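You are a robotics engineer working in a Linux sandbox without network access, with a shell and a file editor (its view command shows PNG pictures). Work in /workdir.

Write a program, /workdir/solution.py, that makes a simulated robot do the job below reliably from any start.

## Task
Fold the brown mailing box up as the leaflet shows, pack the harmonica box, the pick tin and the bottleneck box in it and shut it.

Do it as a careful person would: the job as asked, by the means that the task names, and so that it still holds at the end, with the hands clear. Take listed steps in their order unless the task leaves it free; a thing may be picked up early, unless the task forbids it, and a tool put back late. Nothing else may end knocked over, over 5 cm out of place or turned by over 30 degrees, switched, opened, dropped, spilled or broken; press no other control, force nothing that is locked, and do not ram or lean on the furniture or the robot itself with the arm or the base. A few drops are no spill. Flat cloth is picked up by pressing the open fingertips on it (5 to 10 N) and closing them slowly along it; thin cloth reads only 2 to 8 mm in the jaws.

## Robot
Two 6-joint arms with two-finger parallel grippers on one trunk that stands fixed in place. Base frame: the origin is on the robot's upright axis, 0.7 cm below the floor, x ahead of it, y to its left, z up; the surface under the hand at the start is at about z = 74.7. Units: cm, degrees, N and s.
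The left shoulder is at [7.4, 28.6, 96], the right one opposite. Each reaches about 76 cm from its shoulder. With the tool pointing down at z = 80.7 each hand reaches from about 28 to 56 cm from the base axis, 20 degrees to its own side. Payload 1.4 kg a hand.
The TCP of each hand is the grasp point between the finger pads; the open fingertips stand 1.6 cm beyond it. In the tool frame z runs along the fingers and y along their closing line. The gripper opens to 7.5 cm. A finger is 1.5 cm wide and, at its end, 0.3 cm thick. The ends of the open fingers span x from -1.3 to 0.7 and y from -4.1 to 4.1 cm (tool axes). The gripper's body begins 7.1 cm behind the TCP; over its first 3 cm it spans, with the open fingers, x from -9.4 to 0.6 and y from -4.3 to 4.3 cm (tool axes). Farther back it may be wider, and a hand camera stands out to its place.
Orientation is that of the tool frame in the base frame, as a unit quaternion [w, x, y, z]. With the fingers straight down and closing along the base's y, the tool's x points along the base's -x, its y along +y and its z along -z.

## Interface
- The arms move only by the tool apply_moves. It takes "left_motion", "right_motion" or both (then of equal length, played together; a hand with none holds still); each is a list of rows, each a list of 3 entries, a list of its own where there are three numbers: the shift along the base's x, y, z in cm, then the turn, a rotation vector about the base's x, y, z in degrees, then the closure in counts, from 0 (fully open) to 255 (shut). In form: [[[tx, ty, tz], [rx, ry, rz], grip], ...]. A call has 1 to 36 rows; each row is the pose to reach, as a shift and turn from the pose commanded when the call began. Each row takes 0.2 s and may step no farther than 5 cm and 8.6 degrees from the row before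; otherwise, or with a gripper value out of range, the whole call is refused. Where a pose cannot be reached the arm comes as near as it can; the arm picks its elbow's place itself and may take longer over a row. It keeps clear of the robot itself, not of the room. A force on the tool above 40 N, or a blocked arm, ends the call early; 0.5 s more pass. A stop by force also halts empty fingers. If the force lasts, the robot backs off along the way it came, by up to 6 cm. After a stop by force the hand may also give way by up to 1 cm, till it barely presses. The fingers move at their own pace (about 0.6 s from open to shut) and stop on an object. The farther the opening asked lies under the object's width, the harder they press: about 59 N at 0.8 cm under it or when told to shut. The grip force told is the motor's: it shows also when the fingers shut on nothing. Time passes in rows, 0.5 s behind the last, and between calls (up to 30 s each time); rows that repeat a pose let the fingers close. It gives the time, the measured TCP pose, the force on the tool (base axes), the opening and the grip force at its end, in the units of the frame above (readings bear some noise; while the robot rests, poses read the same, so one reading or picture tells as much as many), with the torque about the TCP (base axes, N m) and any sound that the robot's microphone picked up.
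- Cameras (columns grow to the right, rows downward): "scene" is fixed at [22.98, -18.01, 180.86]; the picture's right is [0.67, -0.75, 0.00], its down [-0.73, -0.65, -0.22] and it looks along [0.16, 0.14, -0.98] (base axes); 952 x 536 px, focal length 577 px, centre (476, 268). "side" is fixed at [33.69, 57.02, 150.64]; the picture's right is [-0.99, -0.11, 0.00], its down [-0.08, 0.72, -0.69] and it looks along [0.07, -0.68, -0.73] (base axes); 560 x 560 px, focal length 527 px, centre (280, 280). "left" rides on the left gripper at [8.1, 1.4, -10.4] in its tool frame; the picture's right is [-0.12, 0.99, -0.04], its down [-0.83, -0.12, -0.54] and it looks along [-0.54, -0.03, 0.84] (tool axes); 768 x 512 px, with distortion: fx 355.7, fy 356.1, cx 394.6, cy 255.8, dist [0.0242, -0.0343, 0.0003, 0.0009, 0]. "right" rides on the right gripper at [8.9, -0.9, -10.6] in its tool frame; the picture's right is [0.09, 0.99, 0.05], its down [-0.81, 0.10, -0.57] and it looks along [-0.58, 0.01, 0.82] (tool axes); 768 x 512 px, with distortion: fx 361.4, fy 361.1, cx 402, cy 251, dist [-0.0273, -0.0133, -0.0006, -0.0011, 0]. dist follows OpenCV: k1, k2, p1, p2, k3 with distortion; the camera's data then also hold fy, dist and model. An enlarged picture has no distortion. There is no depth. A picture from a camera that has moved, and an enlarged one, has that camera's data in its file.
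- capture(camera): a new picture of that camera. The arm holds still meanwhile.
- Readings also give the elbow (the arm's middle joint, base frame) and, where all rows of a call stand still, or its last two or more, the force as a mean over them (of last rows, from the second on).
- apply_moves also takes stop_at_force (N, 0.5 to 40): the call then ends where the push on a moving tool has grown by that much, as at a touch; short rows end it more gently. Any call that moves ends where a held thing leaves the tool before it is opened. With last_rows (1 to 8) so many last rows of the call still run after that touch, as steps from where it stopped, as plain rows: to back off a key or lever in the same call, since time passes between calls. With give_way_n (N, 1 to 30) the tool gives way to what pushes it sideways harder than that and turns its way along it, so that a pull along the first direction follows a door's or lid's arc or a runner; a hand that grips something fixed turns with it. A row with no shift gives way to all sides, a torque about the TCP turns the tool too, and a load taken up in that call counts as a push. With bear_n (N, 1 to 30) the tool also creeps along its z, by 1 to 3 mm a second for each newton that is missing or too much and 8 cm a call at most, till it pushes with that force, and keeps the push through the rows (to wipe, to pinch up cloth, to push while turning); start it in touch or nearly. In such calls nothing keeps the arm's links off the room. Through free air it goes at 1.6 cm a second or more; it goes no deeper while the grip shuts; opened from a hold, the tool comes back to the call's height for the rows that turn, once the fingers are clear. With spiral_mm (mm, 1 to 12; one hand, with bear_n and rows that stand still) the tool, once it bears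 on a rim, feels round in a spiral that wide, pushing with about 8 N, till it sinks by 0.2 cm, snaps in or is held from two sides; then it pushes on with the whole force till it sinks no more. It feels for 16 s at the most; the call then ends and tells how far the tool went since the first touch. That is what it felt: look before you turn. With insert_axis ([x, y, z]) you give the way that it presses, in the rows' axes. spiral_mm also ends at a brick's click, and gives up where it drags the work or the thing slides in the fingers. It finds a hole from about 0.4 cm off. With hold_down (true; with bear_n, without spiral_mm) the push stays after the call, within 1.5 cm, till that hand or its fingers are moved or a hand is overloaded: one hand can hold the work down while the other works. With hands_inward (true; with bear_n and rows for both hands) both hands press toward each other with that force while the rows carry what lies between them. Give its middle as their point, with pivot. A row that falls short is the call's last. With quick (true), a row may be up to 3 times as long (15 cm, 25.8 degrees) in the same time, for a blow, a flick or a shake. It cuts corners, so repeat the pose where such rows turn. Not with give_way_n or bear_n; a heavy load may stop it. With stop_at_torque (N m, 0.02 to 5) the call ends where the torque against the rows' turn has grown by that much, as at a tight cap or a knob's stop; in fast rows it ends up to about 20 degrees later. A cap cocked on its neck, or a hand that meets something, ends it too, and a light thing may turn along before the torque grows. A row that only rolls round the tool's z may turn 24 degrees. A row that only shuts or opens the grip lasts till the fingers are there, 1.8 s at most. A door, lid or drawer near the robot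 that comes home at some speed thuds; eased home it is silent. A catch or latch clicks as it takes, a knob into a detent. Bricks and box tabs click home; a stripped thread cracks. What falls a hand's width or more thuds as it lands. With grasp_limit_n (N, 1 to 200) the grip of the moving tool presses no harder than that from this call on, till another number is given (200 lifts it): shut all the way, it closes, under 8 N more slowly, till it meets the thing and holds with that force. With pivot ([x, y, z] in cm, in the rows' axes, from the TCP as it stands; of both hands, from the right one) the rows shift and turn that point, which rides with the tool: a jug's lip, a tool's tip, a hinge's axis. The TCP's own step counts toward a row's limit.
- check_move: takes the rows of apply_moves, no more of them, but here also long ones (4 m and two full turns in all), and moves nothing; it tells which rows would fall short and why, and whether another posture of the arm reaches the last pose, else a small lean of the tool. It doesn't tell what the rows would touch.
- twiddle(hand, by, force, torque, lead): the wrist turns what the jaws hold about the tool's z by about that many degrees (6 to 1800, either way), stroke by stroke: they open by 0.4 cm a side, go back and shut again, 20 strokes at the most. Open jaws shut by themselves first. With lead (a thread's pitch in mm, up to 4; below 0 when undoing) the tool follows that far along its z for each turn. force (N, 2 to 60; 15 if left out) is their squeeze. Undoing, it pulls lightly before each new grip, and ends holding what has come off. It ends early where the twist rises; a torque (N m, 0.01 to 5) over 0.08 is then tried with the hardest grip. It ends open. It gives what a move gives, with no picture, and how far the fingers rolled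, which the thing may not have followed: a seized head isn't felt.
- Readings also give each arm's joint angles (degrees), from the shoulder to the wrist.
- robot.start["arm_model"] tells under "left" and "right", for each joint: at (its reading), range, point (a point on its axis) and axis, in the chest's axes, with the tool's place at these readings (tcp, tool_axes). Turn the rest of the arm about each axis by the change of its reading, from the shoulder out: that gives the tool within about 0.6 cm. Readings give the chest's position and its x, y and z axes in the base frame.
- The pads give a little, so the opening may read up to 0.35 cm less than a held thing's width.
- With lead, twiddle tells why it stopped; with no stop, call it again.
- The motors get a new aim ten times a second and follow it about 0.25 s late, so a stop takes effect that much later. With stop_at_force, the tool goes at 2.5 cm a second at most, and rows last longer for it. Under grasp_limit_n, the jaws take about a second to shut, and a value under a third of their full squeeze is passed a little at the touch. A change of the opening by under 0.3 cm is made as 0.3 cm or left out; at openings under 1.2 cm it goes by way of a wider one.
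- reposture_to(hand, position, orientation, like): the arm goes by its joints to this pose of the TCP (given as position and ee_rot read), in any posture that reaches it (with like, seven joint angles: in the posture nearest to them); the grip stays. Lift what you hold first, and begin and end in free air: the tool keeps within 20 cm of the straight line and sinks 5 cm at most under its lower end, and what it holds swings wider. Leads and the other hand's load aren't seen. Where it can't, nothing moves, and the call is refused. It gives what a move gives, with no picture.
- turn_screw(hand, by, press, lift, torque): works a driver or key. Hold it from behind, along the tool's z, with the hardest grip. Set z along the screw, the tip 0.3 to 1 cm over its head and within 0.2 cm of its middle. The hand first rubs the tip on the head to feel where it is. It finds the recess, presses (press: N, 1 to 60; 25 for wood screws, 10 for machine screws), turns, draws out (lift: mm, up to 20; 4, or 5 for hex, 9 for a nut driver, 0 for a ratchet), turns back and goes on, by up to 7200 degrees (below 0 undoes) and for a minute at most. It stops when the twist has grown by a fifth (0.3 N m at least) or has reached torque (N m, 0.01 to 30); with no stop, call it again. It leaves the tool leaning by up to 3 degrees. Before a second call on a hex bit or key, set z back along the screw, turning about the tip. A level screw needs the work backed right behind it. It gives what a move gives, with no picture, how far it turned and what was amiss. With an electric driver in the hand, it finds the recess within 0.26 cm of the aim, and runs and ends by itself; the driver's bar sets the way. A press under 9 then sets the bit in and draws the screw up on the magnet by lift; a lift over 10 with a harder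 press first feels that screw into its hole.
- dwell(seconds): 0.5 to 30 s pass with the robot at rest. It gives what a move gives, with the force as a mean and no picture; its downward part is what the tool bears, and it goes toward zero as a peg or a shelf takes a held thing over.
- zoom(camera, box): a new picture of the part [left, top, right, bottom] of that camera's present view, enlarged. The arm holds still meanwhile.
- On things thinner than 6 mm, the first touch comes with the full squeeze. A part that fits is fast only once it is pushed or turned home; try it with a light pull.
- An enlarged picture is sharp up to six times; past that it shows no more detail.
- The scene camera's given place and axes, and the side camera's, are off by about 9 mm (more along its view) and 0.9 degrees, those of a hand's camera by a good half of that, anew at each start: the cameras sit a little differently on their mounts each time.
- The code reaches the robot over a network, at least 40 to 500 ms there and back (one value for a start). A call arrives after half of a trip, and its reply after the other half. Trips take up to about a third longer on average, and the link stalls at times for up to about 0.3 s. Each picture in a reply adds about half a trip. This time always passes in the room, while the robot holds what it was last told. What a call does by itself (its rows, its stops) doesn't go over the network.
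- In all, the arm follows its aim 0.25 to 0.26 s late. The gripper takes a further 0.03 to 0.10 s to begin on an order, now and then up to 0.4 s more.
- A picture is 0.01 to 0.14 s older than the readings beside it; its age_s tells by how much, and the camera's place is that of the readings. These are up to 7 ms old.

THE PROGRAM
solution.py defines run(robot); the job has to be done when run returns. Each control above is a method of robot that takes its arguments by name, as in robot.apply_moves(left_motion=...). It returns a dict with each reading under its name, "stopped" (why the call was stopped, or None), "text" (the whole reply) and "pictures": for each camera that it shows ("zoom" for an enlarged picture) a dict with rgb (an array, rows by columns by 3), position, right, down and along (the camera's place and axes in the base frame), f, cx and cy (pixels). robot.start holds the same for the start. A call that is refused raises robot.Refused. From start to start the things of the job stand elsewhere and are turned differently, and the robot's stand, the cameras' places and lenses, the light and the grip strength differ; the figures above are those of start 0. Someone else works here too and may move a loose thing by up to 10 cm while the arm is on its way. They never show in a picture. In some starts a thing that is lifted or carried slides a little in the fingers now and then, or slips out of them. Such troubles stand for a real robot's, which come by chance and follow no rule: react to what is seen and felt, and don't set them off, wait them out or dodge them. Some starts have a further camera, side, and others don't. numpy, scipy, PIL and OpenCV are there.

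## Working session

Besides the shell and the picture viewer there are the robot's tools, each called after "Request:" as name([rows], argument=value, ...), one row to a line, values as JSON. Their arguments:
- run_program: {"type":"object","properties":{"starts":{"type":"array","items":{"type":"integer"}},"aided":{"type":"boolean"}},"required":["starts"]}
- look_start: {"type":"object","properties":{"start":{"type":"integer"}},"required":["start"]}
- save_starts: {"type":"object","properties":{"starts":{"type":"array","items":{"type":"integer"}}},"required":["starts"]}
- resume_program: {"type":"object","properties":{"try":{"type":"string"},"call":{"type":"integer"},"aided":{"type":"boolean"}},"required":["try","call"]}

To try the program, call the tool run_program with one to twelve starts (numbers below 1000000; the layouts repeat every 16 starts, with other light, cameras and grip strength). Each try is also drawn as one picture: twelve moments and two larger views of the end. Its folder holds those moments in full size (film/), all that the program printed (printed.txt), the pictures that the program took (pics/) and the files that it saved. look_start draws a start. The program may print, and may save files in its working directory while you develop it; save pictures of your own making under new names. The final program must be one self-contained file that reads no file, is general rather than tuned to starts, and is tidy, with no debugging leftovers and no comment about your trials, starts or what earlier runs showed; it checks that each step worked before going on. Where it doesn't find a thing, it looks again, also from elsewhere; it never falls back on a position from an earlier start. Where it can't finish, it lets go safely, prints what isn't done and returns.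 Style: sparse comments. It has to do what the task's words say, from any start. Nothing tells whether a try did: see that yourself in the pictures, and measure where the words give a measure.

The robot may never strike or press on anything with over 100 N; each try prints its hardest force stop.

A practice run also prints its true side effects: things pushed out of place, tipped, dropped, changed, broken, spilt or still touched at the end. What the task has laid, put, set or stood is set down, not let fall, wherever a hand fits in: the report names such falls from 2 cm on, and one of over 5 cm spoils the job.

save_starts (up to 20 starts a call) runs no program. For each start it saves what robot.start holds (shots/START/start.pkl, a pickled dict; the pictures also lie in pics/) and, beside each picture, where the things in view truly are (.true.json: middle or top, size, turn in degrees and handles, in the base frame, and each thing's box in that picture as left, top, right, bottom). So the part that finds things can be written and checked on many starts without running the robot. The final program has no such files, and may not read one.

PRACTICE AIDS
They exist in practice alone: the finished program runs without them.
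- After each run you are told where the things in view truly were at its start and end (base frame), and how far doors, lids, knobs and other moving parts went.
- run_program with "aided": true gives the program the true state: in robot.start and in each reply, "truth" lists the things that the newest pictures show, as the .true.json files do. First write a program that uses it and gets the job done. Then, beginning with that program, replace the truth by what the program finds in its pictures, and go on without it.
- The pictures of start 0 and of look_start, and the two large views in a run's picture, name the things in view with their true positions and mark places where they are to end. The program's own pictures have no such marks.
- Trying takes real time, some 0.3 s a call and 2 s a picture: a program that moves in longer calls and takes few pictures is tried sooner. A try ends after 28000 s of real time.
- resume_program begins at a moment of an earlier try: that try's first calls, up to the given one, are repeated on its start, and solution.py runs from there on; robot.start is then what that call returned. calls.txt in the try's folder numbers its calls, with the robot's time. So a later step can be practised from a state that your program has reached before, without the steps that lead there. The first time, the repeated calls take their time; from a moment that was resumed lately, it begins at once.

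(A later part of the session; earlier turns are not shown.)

```bash
cd /workdir && sed -n 1121,1660p solution.py
```

```text
    def park(self, arm):
        """Takes a free hand to the robot's side, out of the scene camera's sight."""
        if arm.holding:
            return
        self.let_up(arm)
        goals = np.array([lying(6, 30 * arm.side, 99, swing * arm.side) @ pose((25.5, 7 * arm.side, 0), DOWN) for swing in (50, 70, 90)])
        sight = np.linspace(block((20, 35, 50), (-25, 0, 25), [74]), self.fixed['scene'].p0, 30)
        goal = goals[np.argmax(np.minimum(gap(self.bulk(arm, goals), (sight, 0)), 3))]
        if norm(goal - arm.aim) > 1:
            self.move(arm, [(T,) for T in self.route(arm, goal, arm.opening) or [arm.aim]], step=4.4, turn=8)

    def let_up(self, arm):
        """Takes a hand off the blank that it has been steadying."""
        if arm.push.any():
            self.move(arm, [(None, None, NO_PUSH), (arm.aim @ shifted(z=-4),)])

    def steady(self, arm, hold):
        T = self.box.T @ hold
        if not (arm.push.any() and self.way_cost(arm, T) < 0.008 and norm(T - arm.aim) < 2):
            self.travel(arm, T @ shifted(z=-4), 0)
            if not self.move(arm, [(T @ shifted(z=-1),), (T,), (None, None, HOLD)], step=1.5):
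                raise Mishap('the %s hand was stopped' % arm.name)


# ---------------------------------------------------------------- finding things

def level_grid(xs, ys, cell):
    return np.stack(np.meshgrid(np.arange(*xs, cell), np.arange(*ys, cell), 0, indexing='ij'), -1)[:, :, 0]


CELL = 0.4
GRID, PATCH = level_grid((0, 96), (-70, 70), CELL), level_grid((-10, 10), (-10, 10), 0.1)


def from_above(view, grid):
    """The view's tones at the grid's points, and which of them it shows."""
    uv = view.project(grid)
    return view.sample(view.tones, uv), view.shows(uv)


def edge_field(tones):
    """Squared gradients as complex numbers, so that an edge's two senses agree."""
    down, across = np.gradient(tones, axis=(0, 1))
    return ((down + 1j * across) ** 2).sum(-1)


def morphed(image, how, cells):
    return cv2.morphologyEx(np.float32(image), how, cv2.getStructuringElement(cv2.MORPH_ELLIPSE, (2 * cells + 1,) * 2))


def blobs(mask, least):
    """A mask's connected parts, the largest first."""
    _, labels, stats, _ = cv2.connectedComponentsWithStats(np.uint8(mask))
    areas = stats[:, cv2.CC_STAT_AREA]
    return [labels == i for i in np.argsort(-areas) if i and areas[i] >= least]


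def like_wood(tones, shows):
    """Where the picture is bright and warm, as the table and the card are."""
    return shows & (tones[..., 0] > np.percentile(tones[shows, 0], 70) - 0.7) & (tones[..., 1] + tones[..., 2] > 0.3)


def border(points, count):
    """Evenly spaced points round the convex hull of these, and the outward directions there."""
    hull = cv2.convexHull(np.float32(points[:, :2]))[:, 0]
    hull = np.vstack([hull, hull[:1]])
    ends = np.r_[0, np.cumsum(norm(np.diff(hull, axis=0), axis=1))]
    at = np.linspace(0, ends[-1], 2 * count + 1)[1::2]
    side = np.searchsorted(ends, at) - 1
    along = unit(hull[side + 1] - hull[side])
    return hull[side] + (at - ends[side])[:, None] * along, along[:, ::-1] * [1, -1]


def search(view, z, shapes, within):
    """For each shape, given as border points and directions: how well the edges match it at best, and after which shift."""
    tones, shows = from_above(view, GRID + z * EZ)
    edges = edge_field(tones)
    edges *= shows * morphed(like_wood(tones, shows), cv2.MORPH_DILATE, 2) / (cv2.dilate(np.abs(edges), np.ones((5, 5))) + 0.025 ** 2)
    waves = np.stack(np.meshgrid(*map(np.fft.fftfreq, shows.shape), indexing='ij'), -1)
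    edges = fft2(edges) * (np.exp(-40 * dot(waves, waves)) - np.exp(-300 * dot(waves, waves)))
    shifts = waves.reshape(-1, 2) * shows.shape * CELL
    for P, along in shapes:
        here, on = (view.on_level(view.project(Q), z) for Q in (P, P + 0.1 * along))
        template, way = np.zeros(shows.shape, complex), (on - here) @ [10j, -10, 0]
        np.add.at(template, tuple((np.rint((here - GRID[0, 0]) / CELL).astype(int)[:, :2] % shows.shape).T), way ** 2 / (abs(way) + 0.01))
        match = ifft2(edges * fft2(template).conj()).real.ravel() * (norm(shifts, axis=1) < within)
        yield match.max(), shifts[match.argmax()]


class Item:
    """A thing told by its colour. `T` is at the middle of its foot, with x along it."""

    def __init__(self, name, size, colour):
        self.name, self.size, self.colour, self.round = name, V(*size), np.float32([0, *colour]), size[0] == size[1]
        ring = heading(np.arange(0, 360, 30)).T if self.round else itertools.product((-1, 1), repeat=2)
        self.corners = np.array([(x / 2, y / 2, z) for x, y in ring for z in (0, 1)]) * size
        self.coloured = np.maximum(self.corners, V(-99, -99, 0.6 * size[2] * self.round))
        self.T = self.prism = None

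    @property
    def place(self):
        return self.T[:3, 3]

    def lay(self, T):
        self.T, self.prism = T, Prism(moved(T, self.corners), T[2, 3] + self.size[2])

    def match(self, view, near, grid, odds=0):
        """The best pose on the grid, after how well (1 at most) edges follow its outline and the colour falls off across them."""
        def at(image, offsets):
            return np.array([np.roll(image, -k, (0, 1)) for k in np.rint(offsets / cell).astype(int)])
        level, cell = near[2] + 0.6 * self.size[2], norm(grid[0, 1] - grid[0, 0])
        tones, shows = from_above(view, grid * [1, 1, 0] + level * EZ)
        tones = cv2.GaussianBlur(tones, (0, 0), 0.2 / cell)
        likeness, edges = np.where(shows, tones @ self.colour, np.nan), edge_field(tones)
        edges /= np.abs(edges) + (0.09 * cell) ** 2
        best = -np.inf, None
        for yaw in [0] if self.round else np.arange(0, 180, 22.5 * cell):
            P, out = border(view.on_level(view.project(moved(lying(*near, yaw), self.coloured)), level) - near, 32)
            falls = np.tanh((at(likeness, P - 0.45 * out) - at(likeness, P + 0.45 * out)) / 0.2)
            fits = (at(edges, P) * np.complex64(out @ [1, -1j])[:, None, None] ** 2).real * (0.65 + 0.35 * falls)
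            scores = cv2.GaussianBlur(np.nansum(fits, 0) / np.maximum(np.isfinite(fits).sum(0), 24), (0, 0), 0.2 / cell)
            i = np.unravel_index(np.argmax(scores + odds), scores.shape)
            best = max(best, ((scores + odds)[i], lying(*grid[i][:2], near[2], yaw)), key=lambda found: found[0])
        return best


VANTAGES = ((0.3, 0, 12), (0.3, 60, 9), (0.7, -50, 7))
UNCHANGED = ((0, {}),)


def roughly(angles, doubt=6):
    return {name: (angle, doubt) for name, angle in angles.items()}


class Finder(Planner):
    def __init__(self, robot):
        super().__init__(robot)
        self.board = Item('board', (24.8, 14, 0.9), (-0.8, -0.8))
        self.items = [Item('harmonica box', (11, 3.45, 2.5), (-0.3, -1)), Item('pick tin', (5.25, 5.25, 2.2), (1, -0.3)),
                      Item('bottleneck box', (7.2, 3, 3), (-0.6, 1))]
        self.table, self.clutter, self.contents, self.outcomes = None, [], {}, UNCHANGED
        for key, value, doubt in (('x', 38, 20), ('y', 10, 20), ('z', 74.2, 1.2)):
            self.belief.expect(key, value, doubt)

    @property
    def things(self):
        return {**dict(enumerate(self.clutter)), **{item.name: item.prism for item in self.items + [self.board] if item.prism}}

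    def survey(self):
        """Finds the blank, learns the arms' and cameras' errors from it, and maps what else is on the table."""
        for arm in self.arms:
            self.park(arm)
        overview = self.view('scene')
        self.find_blank()
        self.map_table(overview)
        for arm in (self.right, self.left):
            for vantage, opening in enumerate((FULL_OPENING, 0, 0)):
                self.overlook(arm, self.box.at(0, 3, 0), vantage, opening)
                if vantage < 2:
                    self.sight_fingers(arm)
                if not self.look([arm.name]):
                    self.review(arm)
            self.park(arm)
        self.look(self.fixed)
        self.map_table(overview)
        for item in sorted(self.items, key=lambda item: not item.round):
            self.find(item)
        self.find_board(overview)

    def overlook(self, arm, point, vantage, opening=None):
        """Brings a hand's camera over a point, or as near as is easy."""
        slant, roll, height = VANTAGES[vantage]
        out = unit((point - V(6, 30 * arm.side, 0)) * [1, 1, 0])
        shifts = np.array(block(range(-24, 13, 2), range(-20, 21, 4), range(0, 21, 4)))
        poses = pose(point + height * EZ + shifts, np.tile(frame(slant * out - EZ, rot(EZ, roll) @ -out), (len(shifts), 1, 1)))
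        hand = hand_at(arm, poses, FULL_OPENING)
        scores = np.min([2 * arm.ease(poses), room(hand, self.box) / 3, self.clear_of_things(hand) / 3], 0)
        self.travel(arm, poses[np.argmax(np.minimum(scores, 1) - norm(shifts, axis=1) / 100)], opening)

    def vantages(self, points, arm=None):
        """Cameras to look with: as things stand, and then after bringing a free hand over each of these points."""
        yield [*self.fixed, *([arm.name] if arm else [])]
        for vantage, point in itertools.product(range(len(VANTAGES)), points):
            arm = self.left if point[1] > 0 else self.right
            with contextlib.suppress(Mishap):
                self.park(self.other(arm))
                self.overlook(arm, point, vantage)
            yield [*self.fixed, arm.name]

    def whereabouts(self, view, box, turns, within):
        """Where a wide search of a view finds the box, as changes of x, y and yaw, the best first."""
        shapes = [box.but({'yaw': box['yaw'] + turn}).edges(view.p, True)[1:3] for turn in turns]
        scores, shifts = map(np.array, zip(*search(view, box['z'], shapes, within)))
        peaks = (scores >= np.roll(scores, 1)) & (scores >= np.roll(scores, -1))
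        return [V(*shifts[i], turns[i]) for i in np.argsort(-scores) if peaks[i]]

    def look(self, cameras, outcomes=UNCHANGED, within=0):
        """Updates the estimate from new pictures, if they bear out one of the outcomes here or `within` so many cm."""
        box = self.box.but({name: angle for name, (angle, _) in outcomes[0][1].items()})
        views = [self.view(camera, *((box.at(0, 6, 2), max(60, 44 + 1.6 * within)) if camera in self.fixed else ()))
                 for camera in cameras]
        turns, count = (range(-180, 180, 3), 6) if within > 20 else (range(-36, 37, 3), 2)
        places = [(0, {})]
        for view in views[:len(cameras) - (len(cameras) > len(self.fixed))] if within else []:
            for rank, change in enumerate(self.whereabouts(view, box, turns, within)[:count]):
                if norm(change / [1, 1, 3]) < 1.5:
                    break
                places += [(-5 - rank, {key: (box[key] + by, doubt) for key, by, doubt in zip(PLACE, change, (2, 2, 3))})]
        guesses = [(odds + more, {**angles, **place}) for odds, angles in outcomes for more, place in places]
        least = 0 if self.holder else SEEN
        return self.belief.weigh(views, guesses, least) > least

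    def find_blank(self):
        if not any(self.look(cameras, within=30) or cameras[-1] not in self.fixed and self.look(cameras[-1:], within=30)
                   for cameras in self.vantages([V(34, y, self.box['z'] + 12) for y in (10, -10)])):
            raise Trouble('the blank is not to be seen')

    def expect(self, angles, *others):
        """Notes what the coming stroke should do to the creases. It may fall short, or end in one of the other ways."""
        box = self.box
        short = [(odds, roughly({name: box[name] + share * (angle - box[name]) for name, angle in angles.items()}))
                 for share, odds in ((1, 0), (0.7, -3), (0.35, -3), (0, -2))]
        self.outcomes = [(0, roughly(angles, 2))] + short + [(-3, other) for other in others]

    def review(self, arm, slid=0.7):
        """Looks what a stroke has done, and where the box lies now."""
        self.belief.loosen(['x', 'y'], slid)
        self.belief.loosen(['yaw'], 3 * slid)
        self.belief.loosen_folds(1.5)
        if not self.look([*self.fixed, arm.name], self.outcomes, 14):
            raise Mishap('the box is not as expected')
        self.outcomes = UNCHANGED

    def sight_box(self, arm):
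        """Takes in a hand's view. While that won't fit, doubts the box's place, then its creases, then the arm."""
        fits = self.look([arm.name])
        for doubt in (lambda: self.review(arm), lambda: self.belief.loosen_folds(3), lambda: self.belief.distrust(arm)):
            if not fits:
                doubt()
                fits = self.look([arm.name])

    def map_table(self, view):
        box = self.box
        view.place(view.terms @ self.belief.x)
        tones, shows = from_above(view, GRID + box['z'] * EZ)
        wood = blobs(morphed(like_wood(tones, shows), cv2.MORPH_OPEN, 3), 0)[0]
        wood &= np.min(list(box.distances(GRID + box['z'] * EZ).values()), 0) > 1
        self.table = Prism(GRID[wood], box['z'], 0.6)
        darker = (tones < np.median(tones[wood], 0) - V(0.35, 0.2, 0)).all(-1)
        self.clutter = [Prism(GRID[part], box['z'] + 12, 1) for part in blobs(morphed(shows & darker, cv2.MORPH_OPEN, 3), 500)
                        if np.mean(self.table.beside(GRID[part]) < 0) > 0.4]

    def find_board(self, view):
        middle = np.median([item.place for item in self.items], 0)
        self.board.lay(self.board.match(view, V(*middle[:2], self.box['z']), GRID, -norm((GRID - middle)[..., :2], axis=-1) / 40)[1])

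    def odds(self):
        """Nought on the grid where a thing can lie, and far less elsewhere."""
        return -9.0 * np.any([GRID[..., 0] < 18] + [prism.beside(GRID) < 1 for prism in self.clutter], 0)

    def ground(self, point):
        """The point of the box's floor, the board or the table at that place."""
        box = self.box
        inside = PANELS['floor'].beside(inv(box.T) @ V(*point, 1)) < 0
        on_board = not self.board.prism or self.board.prism.beside(point) < 0
        return V(*point[:2], box['z'] + (2 * HALF_CARD if inside else self.board.size[2] * on_board))

    def spot(self, item, near, cameras):
        """Looks for a thing, most of all near that place, and tells whether it was seen."""
        found = []
        for camera in cameras:
            view = self.view(camera, *((near, 70) if camera in self.fixed else ()))
            for name, F in self.box.frames().items():
                if np.prod(moved(inv(F), np.array([view.p, near + EZ]))[:, 2]) < 0:
                    view.hide(moved(F, PANELS[name].outline @ np.eye(2, 3)), 0.3)
            away = norm((GRID - near)[..., :2], axis=-1)
            place = self.ground(item.match(view, self.ground(near), GRID, self.odds() - away / 100)[1][:3, 3])
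            score, T = item.match(view, place, PATCH + place)
            score -= norm(place - near) / 200
            slant = (place - view.p)[:2] / (view.p - place - item.size)[2]
            sureness = inv(np.outer(slant, slant) + np.eye(2) * (1 if camera in self.fixed else 0.15))
            found += [(score + 0.2 * (camera not in self.fixed), T, sureness)] if score > 0.54 else []
        if found:
            best = max(found, key=lambda sighting: sighting[0])[1]
            weights, shifts = zip(*[(W, W @ (T - best)[:2, 3]) for _, T, W in found if norm((T - best)[:3, 3]) < 3])
            item.lay(shifted(*inv(sum(weights)) @ sum(shifts)) @ best)
        return bool(found)

    def find(self, item, arm=None):
        near = next((other.place for other in [item] + self.items if other.T is not None), V(58, -10, self.box['z']))
        if not any(self.spot(item, near, cameras) for cameras in self.vantages([near, self.box.at(0, 0, 3)], arm)):
            raise Trouble('the %s is not to be seen' % item.name)


# ---------------------------------------------------------------- folding

WALL, LID = PANELS['front'].reach, PANELS['lid'].reach
PRESS = 26
BROKEN, RAISED, TIPPED = 7, 38, 48
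CATCHES = ((0, -3, 19, 5), (3, -4, 24, 7), (0, -5, 17, 5), (-3, -2, 28, 9))


def kept(angle):
    """The angle that a crease springs back to."""
    return 0.59 * angle


def flap_of(name, tilt, best=0):
    """A flap's length and the ways to set a hand across its crease."""
    span = 6 if 'side' in name else 4
    return PANELS[name].reach, grips(steps(-span, span, 2), np.linspace(-tilt, tilt, 5),
                                     lambda x, t: abs(x - best) / (20 if best else 50) + 8 * abs(t) / tilt ** 2)


def ear_grips(crease):
    up = np.sign(crease[2, 0])
    return grips([0.85 * up], up * np.arange(-135, -44, 15), lambda x, t: abs(abs(t) - 90) / 150)


def closing(angle, length=LID):
    """A finger behind the lid when that stands at this angle from the table. Past upright the other one backs the box."""
    back = min(angle - np.interp(angle, [20, 60], [0, 10]), 90)
    tilt, opening = np.interp(angle, [20, 100], [-45, -35]), np.interp(angle, [100, 120], [0, 7.4])
    bite = (np.interp(angle, [50, 100, 125], [2, 5.5, 8.6]) if angle < 125
            else length + np.interp(angle, [150, 157], [5, 5.8]) / cosd(angle))
    along = max(angle, 104 + tilt)
    out, up = WALL * heading(back) + length * heading(angle) - bite * heading(along) + 0.2 * heading(angle - 90)
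    return Stage(spot(out, up, tilt) @ shifted(y=opening / 2), opening, {'back': back, 'lid': angle - back})


def righting(back, lid):
    """A finger low on a lid that has sprung open, so that it rights the back wall and hardly bends the lid."""
    out, up = WALL * heading(back) + 2.2 * heading(back + lid - 5)
    return Stage(spot(out, up, -35) @ shifted(y=3.7), 7.4, {'back': back, 'lid': lid})


def tucking(angle, flap, tilt=-30):
    """The jaws round the lid's front edge, one fingertip on the flap and one on the lid, seen from the front crease."""
    out, up = V(-18.3, WALL + HALF_CARD) + LID * heading(180 - angle) + 2.7 * heading(183 - angle - flap)
    return Stage(spot(out, up, tilt) @ shifted(y=-2.2), 4.4, {'back': 90, 'lid': angle - 90, 'flap': flap})


FRONT_PANELS = lineage('inner') + ['front ear+', 'front ear-']
ROLLED = {**dict.fromkeys(lineage('front ear+') + lineage('front ear-'), 89), 'front': 90, 'top': 80, 'inner': 100}
SPRUNG = [roughly({'front': front, 'top': top, 'inner': inner, 'side+': sides, 'side-': sides})
          for front, sides in ((56, 78), (88, 66)) for top, inner in ((8, 5), (52, 8), (48, 65))]
SHUT = dict(back=88, lid=94, flap=85)
AJAR = [roughly(dict(zip(SHUT, angles)), doubt) for *angles, doubt in
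        ((86, 81, 88, 2), (87, 86, 42, 2), (84, 67, 48, 6), (56, 55, 52, 6), (54, 38, 56, 6))]
MIDDLE_GRIPS = grips((-1.5, 0, 1.5), range(-40, 41, 10), lambda x, t: abs(x) / 20 + abs(t) / 100)
FRONT_GRIP, PRESSED = spot(-0.33, 1.8), Stage(spot(-0.33, 1), 1, ROLLED, press=22)
WALL_GRIP, WALL_STOP = spot(-0.33, 3.4), spot(0.2, 3.8, -40)
ON_LID = spot(-0.3, 6.1, 10) @ shifted(y=-2.2)


class Work:
    """A hand set for a stroke."""

    def __init__(self, rig, stroke, arm, grip):
        self.rig, self.stroke, self.arm, self.grip = rig, stroke, arm, grip
        self.helper = self.held = None

    @property
    def base(self):
        return self.rig.box.T @ self.stroke.base

    def at(self, T):
        return self.base @ T @ self.grip

    @property
    def before(self):
        return self.at(self.stroke.stages[0].T) @ shifted(z=-self.stroke.back_off)

    @property
    def now(self):
        return inv(self.base) @ self.arm.pose @ inv(self.grip)

    @property
    def height(self):
        return -self.now[2, 3]

    def on(self, box):
        """Where a hand that holds the box is when the box lies so."""
        return box.frames()['floor'] @ self.held

    def push(self, out, up, lever=(0, 0, 0)):
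        R = self.base[:3, :3]
        return force(R @ V(0, out, -up), R @ lever)

    def arrive(self):
        self.rig.travel(self.arm, self.before, self.stroke.stages[0].opening)

    def follow(self, path, **options):
        if not self.rig.move(self.arm, path, **options):
            raise Mishap('the %s hand was stopped' % self.arm.name)
        if self.rig.holder and self.rig.holder.arm.empty:
            raise Mishap('the box has slipped')

    def move(self, path, **options):
        self.follow([(None if w[0] is None else self.at(w[0]), *w[1:]) for w in path], **options)

    def go(self, T=None, opening=None, push=None, **options):
        self.move([(T, opening, push)], **options)

    def leave(self, opening):
        self.go(None, opening, NO_PUSH)
        self.rig.go(self.arm, self.arm.aim @ shifted(z=-self.stroke.back_off), step=2)


class Folder(Finder):
    misses = 0

    def begin(self, *strokes, rate=None):
        """Slides the box to where one of these strokes can be made, if need be, and sets a hand for it."""
        first_hold, rate = self.holder, rate or (lambda box: self.choose(strokes, box).score)
        for _ in range(4 * bool(self.walls())):
            score = rate(self.box) * (self.lid_room(self.box.T) > 0.3)
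            goal = score < FAIR and self.place_for(rate, score)
            if goal:
                self.carry(goal.way)
            elif score < FAIR / 2 and first_hold and self.holder is first_hold:
                self.change_hold(strokes[0])
            else:
                break
        rate(self.box)
        return self.set_hands(self.choose(strokes, self.box))

    def set_hands(self, option):
        """Brings a hand before its stroke, and the other to the box if the stroke needs that."""
        _, _, stroke, arm, grip, hold = option
        if arm is None:
            raise Mishap('no hand reaches')
        work, planned = Work(self, stroke, arm, grip), self.box.T
        work.arrive()
        if isinstance(stroke.helper, Stroke):
            work.helper = Work(self, stroke.helper, self.other(arm), hold)
            work.helper.arrive()
            self.look([work.helper.arm.name])
        elif not stroke.helper:
            self.park(self.other(arm))
        self.sight_box(arm)
        if norm(between(planned, self.box.T) / [4, 4, 4, 1, 1, 1]) > 2:
            raise Mishap('the box has moved')
        if hold is not None and not work.helper:
            self.steady(self.other(arm), hold)
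        self.home_in(arm, work.before)
        return work

    def break_crease(self, name):
        """One fingertip pins the blank while the other catches the flap's edge, and the hand rolls over the first."""
        def rolled(angle, width):
            return spot(reach - width, 0.3, angle) @ shifted(y=width / 2 - angle / 120)

        def pinning(lever, inward, angle=0):
            return work.push(-inward, -PRESS, -lever * lean(angle)[:3, 1])
        along, tilt, squeeze, inward = CATCHES[self.misses % len(CATCHES)]
        reach, ways = flap_of(name, 15, along)
        astride = Stage(spot(reach / 2 - 0.4, HALF_CARD, tilt), reach + 2.2, press=PRESS)
        work = self.begin(Stroke(self.box.crease(name), [astride, Stage(rolled(32, 6), 6, {name: 38}, press=PRESS)],
                                 ways, [name], 1.6))
        self.expect({name: 16})
        work.move([(astride.T,), (None, None, pinning(0.3, 0))], step=0.8)
        work.move([(None, reach + 2.2 - 2.4 * u, pinning(2.5 * u, inward * u)) for u in steps(0.2, 1, 0.16)],
                  rest=1, grasp_limit_n=squeeze)
        width = work.arm.opening
        here = shifted(*(work.now - rolled(0, width))[:2, 3])
        work.move([(here @ rolled(a, width), reach - 1, pinning(width / 2, inward * (1 - a / 34), a))
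                   for a in 34 * steps(0, 1, 0.07) ** 1.5], rest=3)
        work.leave(FULL_OPENING)
        if 'wing' in name:
            self.belief.loosen(['flap'], 12)
        self.review(work.arm)
        self.misses = self.misses + 1 if self.box[name] < BROKEN else 0

    def stand_up(self, name, angle):
        """Shuts the jaws on a slightly raised flap, which stands it up, and leans it on to `angle`."""
        reach, ways = flap_of(name, 30)
        edge = reach * cosd(self.box[name])
        down = spot(edge + 0.7, 0, -3) @ shifted(y=-3.5)
        work = self.begin(Stroke(self.box.crease(name), [Stage(down, 7, press=8), Stage(on_flap(angle, 2.5), 0.3, {name: angle})],
                                 ways, [name], 3.5))
        self.expect({name: kept(angle) - 6})
        work.move([(down, None, work.push(0, -4)), (spot(edge / 2 - 0.8, 0, -3), edge, work.push(0, -7))], step=1, grasp_limit_n=55)
        path = [(spot(np.interp(w, [0, 2.8, 5], [0.5, 2.4, 1.7]), np.interp(w, [0, 3], [1.6, 0])), w * (w > 1.2))
                for w in steps(edge, 0, 0.45)]
        work.move(path)
        work.go(spot(0, 2.0), 0, work.push(0, -2), rest=4)
        radius = work.height
        path = [(on_flap(a, radius),) for a in steps(90, angle, 7)]
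        work.move(path, rest=3)
        work.move(path[::-1])
        edge = reach * cosd(kept(angle))
        work.go(spot(edge / 2, radius), edge + 2.5)
        work.leave(edge + 2.5)
        self.review(work.arm, 1.5)

    def overbend(self, name, angle):
        """One fingertip pins the blank while the other shuts and draws a raised flap far past upright."""
        def bending(a):
            tilt = min((a - start) * 0.8, 34, (187 - a) * 0.8)
            width = (pin * cosd(tilt) + reach * cosd(a - tilt) + HALF_CARD if a < 90 + tilt
                     else (pin * sind(a) + HALF_CARD * (1 + cosd(a))) / sind(a - tilt))
            return Stage(spot(-pin, HALF_CARD, tilt) @ shifted(y=width / 2), width, {name: a}, press=24)

        def pressing(stage):
            return stage.T, stage.opening, work.push(-3, -stage.press, -stage.T[:3, 1] * stage.opening / 2)
        reach, ways = flap_of(name, 20)
        start = self.box[name]
        pin = min(7.2 - reach * cosd(start), reach + 0.9, 3.6 if name == 'top' else 6)
        down = Stage(spot(reach * cosd(start) + 0.9, HALF_CARD) @ shifted(y=-3.75), FULL_OPENING)
        work = self.begin(Stroke(self.box.crease(name), [down] + [bending(a) for a in steps(start, angle, 40)], ways, [name], 6))
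        self.expect({name: kept(angle) - 3})
        work.move([(shifted(z=-0.5) @ down.T,), (spot(3.75 - pin, 0.6),)], step=1.5)
        path = [pressing(bending(a)) for a in steps(start, angle, 8)]
        work.move(path, step=1, rest=5, grasp_limit_n=30)
        if 'wing' in name:
            pin = np.clip(-(work.now @ shifted(y=-work.arm.opening / 2))[1, 3], pin - 1.3, pin)
            work.go(None, bending(angle).opening, rest=2)
        self.hold()
        work.move(path[:len(path) // 4:-1], step=1)
        work.go(shifted(y=0.7) @ bending(start + 20).T, FULL_OPENING, NO_PUSH)
        work.leave(FULL_OPENING)
        self.review(work.arm)

    def walls(self):
        return [name for name in ('side+', 'side-', 'front') if self.box[name] > (80 if name == 'front' else RAISED)]

    def wall_holds(self, floors, bends=None):
        """The strokes that take a wall and go with the floor through these places, which bend creases by `bends`."""
        box, strokes = self.box, []
        for name in self.walls():
            edge, grip = WALL * cosd(box[name]), FRONT_GRIP if name == 'front' else on_flap(88, 1.8)
            stages = [Stage(spot(edge / 2 + grip[1, 3], 1.6), abs(edge) + 3)]
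            stages += [Stage(grip, 1 if bends else 4, bend, floor) for floor, bend in zip(floors, bends or itertools.repeat({}))]
            ways = grips((-6.9, -5, -2.6, 0, 2.6, 5, 6.9), range(-54, 55, 9), lambda x, t: abs(t) / 200)
            strokes += [Stroke(box.crease(name), stages, ways, FRONT_PANELS if name == 'front' else [name], 5.5)]
        return strokes

    def take(self, work):
        """The hand takes a wall by its faces and keeps it."""
```

```bash
cd /workdir && sed -n 1661,1960p solution.py
```

```text
        work.go(work.stroke.stages[0].T, step=1.5)
        work.go(work.stroke.stages[1].T, 0, grasp_limit_n=55, rest=4)
        work.held = work.stroke.base @ shifted(z=1.8 - work.height) @ work.stroke.stages[1].T @ work.grip
        work.arm.holding = work
        return work

    def release(self, work):
        work.arm.holding = None
        work.leave(4.5)
        self.review(work.arm, 1.5)

    def rock(self, work, name, first, last):
        """Tips the held box over a crease, which the table then bends."""
        work.follow([(self.box.T @ PANELS[name].bent(-tip) @ work.held, None, force(-min(tip / 4, 4) * EZ))
                     for tip in steps(first, last, 5)], rest=2)

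    def carry(self, whole_way):
        """Slides the box through these places, in as many holds as it takes. A tipped box is set upright meanwhile."""
        holder, way, tip = self.holder, whole_way, self.box['tip']
        while not holder:
            option = self.choose(self.wall_holds([inv(self.box.T) @ box.T for box in [self.box] + way[::-3]]), self.box)
            if option.score > FAIR or len(way) < 2:
                break
            way = way[:len(way) * 3 // 4]
        work = holder or self.take(self.set_hands(option))
        self.park(self.other(work.arm))
        if tip > 5:
            self.lay_lid(0)
        work.held = inv(self.box.T) @ work.arm.aim if holder else work.held
        self.move(work.arm, [(box.T @ work.held,) for box in way], step=1.6, turn=3.5)
        end = work.arm.aim
        self.home_in(work.arm, end, 0.4)
        self.belief.x[[0, 1, 3]] += between(self.box.T, end @ inv(work.held))[[3, 4, 2]]
        if holder:
            self.review(work.arm, 1.5)
        else:
            self.release(work)
        if tip > 5:
            self.lay_lid(TIPPED)
        if len(way) < len(whole_way):
            self.carry(whole_way[len(way):])

    def fold_ear(self, name, angle):
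        start, side = self.box[name], PANELS[name].parent
        base = self.box.but({side: 88}).crease(name)
        around = Stage(shifted(z=3.6 * cosd(self.box[side])) @ on_flap(start, 4.3), 4)
        stages = [Stage(on_flap(a, 4.3), 0.3, {name: a, side: 88}) for a in np.linspace(start, angle, 6)]
        work = self.begin(Stroke(base, [around] + stages, ear_grips(base), [name], 4, NAMES))
        self.expect({name: kept(angle)})
        work.go(around.T, step=1.5)
        work.go(None, 0, grasp_limit_n=20)
        work.move([(on_flap(a, 4.3),) for a in steps(start, angle, 7)], rest=5)
        self.hold()
        work.move([(on_flap(a, 4.3),) for a in steps(angle, kept(angle), 7)])
        work.leave(3)
        self.review(work.arm, 0.3)

    def tipping(self, name):
        tips = (0, 20, 38, 55)
        return self.wall_holds([PANELS[name].bent(-tip) for tip in tips], [{name: tip} for tip in tips])

    def lift_front(self):
        work = self.take(self.begin(*self.tipping('front')))
        self.expect({'front': 25})
        self.rock(work, 'front', 0, 55)
        self.hold()
        self.rock(work, 'front', 55, 0)
        self.release(work)

    def roll_front(self):
        """The back of a finger lifts the front wall and folds the inner wall over the ears; the jaws press it home."""
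        def lifting(front):
            slope = front + fold
            tilt, bite = min(slope / 2 - 55, 0), np.interp(slope, [50, 90], [2.0, 1.5])
            out, up = WALL * heading(front) + 5.53 * heading(slope) - bite * heading(max(slope, 104 + tilt))
            return Stage(spot(out + 0.2, up, tilt), 0, {'front': front})

        def rolling(slope):
            out, up = V(-0.3, WALL + 0.1) + np.interp(slope, [125, 180], [3.9, 1.3]) * heading(slope)
            opening = np.interp(slope, [95, 145], [0.6, 3.5])
            T = spot(out, up, np.interp(slope, [90, 150], [-10, 0])) @ shifted(y=opening / 2)
            return Stage(T, opening, dict(front=90, top=slope - 90))

        def reached():
            _, out, down = (work.now @ shifted(y=-work.arm.opening / 2))[:3, 3]
            return 90 + atand(-0.3 - out, -down - WALL - 0.1)
        fold = self.box['top'] + self.box['inner']
        fold *= fold > 20
        rise = [lifting(a) for a in steps(self.box['front'], 90, 12)]
        start = rise[0]._replace(T=shifted(0, 1.4, -0.8 * (fold > 0)) @ rise[0].T)
        work = self.begin(Stroke(self.box.crease('front'), [start] + rise[1::2] + [rolling(a) for a in steps(100, 180, 25)] + [PRESSED],
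                                 MIDDLE_GRIPS, lineage('inner'), 4, ['floor']))
        self.expect(ROLLED, *SPRUNG)
        work.go(start.T)
        work.move([(s.T, 0, work.push(*2 * heading(s.angles['front'] + fold + 90))) for s in rise], step=1.2)
        for newtons in range(5, 14):
            slope = reached()
            if slope < 138:
                work.go(*rolling(slope + 15)[:2], work.push(*newtons * heading(slope + 112)), step=1.2)
        for slope, newtons in ((155, 10), (168, 13), (180, 16)):
            work.go(*rolling(slope)[:2], work.push(*newtons * heading(168 + 0.6 * slope)), step=1.2)
        for pull in (4, 6, 8, 10):
            if work.now[1, 3] < -1.6:
                work.go(None, None, work.push(pull, -13), rest=2)
        work.go(spot(-0.7, WALL), None, work.push(-3, -12), step=0.4, rest=2)
        self.lock_front(work)

    def press_front(self):
        """Takes hold again of a front wall that is rolled but has not clicked, and stands it up."""
        def astride(front):
            return Stage(on_flap(front, WALL - 1.2) @ shifted(y=-1.3), 3.6, {'front': front})
        rise = [astride(a) for a in steps(self.box['front'], 93, 12)]
        work = self.begin(Stroke(self.box.crease('front'), rise + [PRESSED], MIDDLE_GRIPS, FRONT_PANELS, 4, ['floor']))
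        self.expect(ROLLED, *SPRUNG)
        work.move([stage[:2] for stage in rise], step=1)
        self.lock_front(work)

    def lock_front(self, work):
        for _ in range(5):
            if not self.seat_tabs(work) or self.clicks:
                break
        work.leave(2.5)
        if self.clicks:
            self.belief.lock(ROLLED)
            self.outcomes = UNCHANGED
        else:
            self.park(self.other(work.arm))
            self.overlook(work.arm, self.box.at(0, -9, 5), 0)
        self.review(work.arm, 0.5)

    def seat_tabs(self, work):
        """Wedges the inner wall down, squeezes the double wall, and bears on it with an easing grip till the tabs click.

        Tells whether the jaws are still astride the wall.
        """
        for newtons in (7, 8, 10, 12, 14):
            outer = np.interp(work.height, [4.3, 5], [0.3, 1])
            if work.height > 1.8:
                work.go(spot(outer - 1.4, work.height - 0.1), 2.8, work.push(-1, -4))
                work.go(spot(outer / 2 - 1.4, max(work.height - 1.6, 1.5)), outer + 2.8,
                        work.push(0, -newtons if work.height > 3.8 else -7), step=0.8)
        work.go(spot(-0.33, max(work.height - 1.5, 1.4)), 0, work.push(0, -2), step=0.4, rest=6, grasp_limit_n=55)
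        astride = work.arm.opening > 0.55 or work.height > 4
        if 0.55 < work.arm.opening < 1.15 and work.height < 3:
            if work.height < 1.2:
                work.move([(None, 1.6, NO_PUSH), (spot(-0.33, 2),)], rest=1)
                work.go(None, 0, rest=3)
            work.go(spot(-0.33, work.height), 0, work.push(0, -28), rest=3)
            for squeeze in (24, 20, 17, 14):
                if not self.clicks and work.height > 0.7:
                    work.go(rest=4, grasp_limit_n=squeeze)
            work.go(None, 0, NO_PUSH)
        work.move([(None, 2), (spot(-0.33, max(work.height, 2.5)),)])
        return astride

    def lid_hand(self, box):
        return self.right if cosd(box['yaw']) < 0 else self.left

    def lid_holds(self):
        strokes = self.tipping('back')
        for stroke in strokes:
            stroke.costs = stroke.costs + (stroke.poses[:, -1] @ V(0, 0, -15, 1))[:, 1] / 30
            stroke.only = self.other(self.lid_hand(self.box))
        return strokes

    def take_for_lid(self):
        return self.holder or self.take(self.begin(*self.lid_holds()))

    def change_hold(self, stroke):
        """Takes the box anew, where it suits a stroke on the lid that the present hold can't bring it to."""
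        def rate(box):
            arm = self.lid_hand(box)
            scores = self.scores(arm, stroke, was.but({key: box[key] for key in PLACE}))
            for shuns, most in ((box.T @ stroke.poses[scores.argmax()], 1), (None, 1.3 * FAIR)):
                for hold in holds:
                    hold.only, hold.shuns = self.other(arm), shuns
                score = scores.max() > 0 and min(scores.max(), self.choose(holds, box).score, most)
                if score > FAIR:
                    break
            return score
        was = self.box
        if was['tip'] > 5:
            self.lay_lid(0)
        self.release(self.holder)
        holds = self.lid_holds()
        self.take(self.begin(*holds, rate=rate))
        if was['tip'] > 5:
            self.lay_lid(TIPPED)

    def lift_back(self):
        holder = self.take_for_lid()
        self.expect({'back': 20})
        self.rock(holder, 'back', 0, 55)
        self.hold()
        self.rock(holder, 'back', 55, 0)
        self.review(holder.arm)

    def push_lid(self, pushes, helper=None):
        """Sets a finger behind the lid, ready to push it through these stages."""
        out, up = WALL * (heading(self.box['back']) - heading(pushes[0].angles['back']))
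        first = Stage(spot(out + 1.5, up - 0.8) @ pushes[0].T, pushes[0].opening)
        return self.begin(Stroke(self.box.crease('back'), [first] + pushes[1:], MIDDLE_GRIPS, lineage('flap'), 3, helper))

    def raise_back(self):
        self.take_for_lid()
        start, length = self.box['back'] + self.box['lid'], LID + PANELS['flap'].reach
        work = self.push_lid([closing(a, length) for a in steps(start, 98, 18)])
        self.expect({'back': 38, 'lid': 0})
        work.move([(work.stroke.stages[0].T,)] + [(closing(a, length).T,) for a in steps(start, 98, 5)], step=2)
        self.hold()
        work.move([(closing(a, length).T,) for a in steps(98, 28, 5)], step=2)
        work.leave(0)
        self.review(work.arm)

    def lay_lid(self, tip):
        """Tips the held box back so that the lid lies on the table, or with `tip` 0 sets it upright again."""
        holder, was = self.take_for_lid(), self.box['tip']
        self.park(self.other(holder.arm))
        self.expect({'tip': tip, 'back': tip, 'lid': 0} if tip else {'back': 30, 'lid': 0})
        if not tip:
            self.belief.expect('tip', 0, 0.01)
        self.rock(holder, 'back', was, tip)
        self.review(holder.arm)
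        if self.box['tip'] < tip - 9:
            raise Mishap('the box has slid in the jaws')

    def shut(self):
        """One hand lowers the lid, whose wings go in by themselves. The other holds the box, then tucks in the flap."""
        back, lid, flap = self.box['back'], self.box['lid'], min(self.box['flap'], 60)
        if lid < 25:
            rise, hold = [closing(a) for a in np.linspace(back + lid, 115, 21)], (WALL_GRIP, 2.6)
        else:
            rise, hold = [righting(a, lid) for a in np.linspace(back, 93, 6)], (WALL_STOP, 0)
        low, angle = closing(157), np.clip(back + lid, 160, 166)
        eased = low._replace(T=shifted(z=-0.2) @ low.T @ spot(3.7, 0, -5) @ shifted(y=-3.7))
        above = tucking(angle - 4, flap)
        holds = [Stage(*hold, stage.angles) for stage in rise[::5]] + [Stage(WALL_STOP, 0, closing(148).angles)]
        holds += [above._replace(T=shifted(z=-2) @ above.T), tucking(169, 99), Stage(ON_LID, 4.4, SHUT)]
        ways = grips((-3, -1.5, 0, 1.5, 3), range(-40, 41, 10), lambda x, t: abs(x) / 20 + abs(t) / 100)
        work = self.push_lid(rise[::5] + [closing(148), low, eased, eased],
                             Stroke(self.box.crease('front'), holds, ways, FRONT_PANELS + ['flap', 'lid']))
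        helper = work.helper
        self.expect(SHUT, *AJAR)
        helper.move([hold, (None, 0, HOLD / 3 * (lid < 25))], step=1.5, rest=3, grasp_limit_n=30)
        work.move([stage[:2] for stage in work.stroke.stages[:1] + rise], step=2)
        if lid < 25:
            helper.move([(None, 0, NO_PUSH), (shifted(y=-0.7) @ WALL_GRIP, 2.4), (WALL_STOP @ shifted(y=-1.2),)])
        work.move([closing(a)[:2] for a in steps(max(115, 93 + lid), 150, 4)])
        helper.move([(WALL_STOP @ shifted(0, -helper.arm.opening / 2, -2.5),), (spot(6, 6.5, -30), 0)], step=1.5)
        work.move([closing(a)[:2] for a in steps(150, 157, 4)])
        self.home_in(work.arm, work.at(low.T))
        helper.move([(spot(4, 13, -30),), holds[-3][:2]])
        self.home_in(helper.arm, helper.at(holds[-3].T))
        helper.go(tucking(angle + 2, flap).T, step=0.7)
        work.go(eased.T)
        self.home_in(work.arm, work.at(eased.T))
        self.tuck(helper, angle, flap)
        work.move([(closing(a).T,) for a in steps(157, 105, 8)])
        work.leave(None)
        self.park(work.arm)
        self.overlook(helper.arm, self.box.at(0, -9, 8), 0)
        self.review(helper.arm, 1.5)

    def tuck(self, work, angle, flap):
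        """Bends the flap in and brings the lid down with it. Only if the flap passes the front wall is the lid pressed home."""
        for newtons in (5.3, 6.5, 8):
            work.move([(tucking(angle, flap + u * (102 - flap)).T, None, work.push(-newtons * u, -1))
                       for u in steps(0.2, 1, 0.16)], step=0.7)
            work.move([(tucking(170, 100, tilt).T, None, work.push(-newtons, -4, (0, -2, 1))) for tilt in (-30, -18)], step=0.7, rest=2)
            if work.height < 7:
                work.go(ON_LID, None, work.push(0, -8, -2.2 * EY), turn=5, rest=4)
                self.hold()
                break
            angle, flap = 165, 85
        work.move([(None, None, NO_PUSH), (spot(4, 12, -30),)], step=1.5)


# ---------------------------------------------------------------- packing

SLOTS = {'harmonica box': (0, 4.2, 180), 'pick tin': (-4.1, -2.4, 30), 'bottleneck box': (3.25, -2.7, 30)}
GENTLE = 9
PLAYS = ((3.2, 0), (1.8, 0.3))
FLIP, HERE, ABOVE = turned(EX, 180), np.eye(4), shifted(z=-7.5)


def item_grips(item, along=0.2, aside=12):
    """Ways to take a thing by its width, up to a share `along` it from its middle and leaning `aside`."""
    if item.round:
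        ways = list(itertools.product([0], range(0, 360, 15), (0, 15, 30, 40, 46, 51), {12 - aside, 0, aside - 12}))
    else:
        ways = list(itertools.product(V(-along, 0, along) * item.size[0], (0, 180), range(-20, 51, 10), steps(-aside, aside, 12)))
    return (np.array([lying(x, 0, cosd(tilt) - 1.4 - abs(tilt) / 150 - abs(side) / 200, yaw)
                      @ shifted(-sind(tilt)) @ lean(side) @ turned(-EY, tilt)
                      for x, yaw, tilt, side in ways]),
            np.array([abs(x) / 12 + abs(tilt) / 200 + abs(side) / 70 for x, _, tilt, side in ways]))


def hooks(way, best, cost):
    """Ways to slant shut fingers over a thing's rim, their straight edge leading the `way`, their tips away from the `best` one."""
    ways = list(itertools.product(range(0, 360, 10), (45, 51, 57), (-100, 100)))
```

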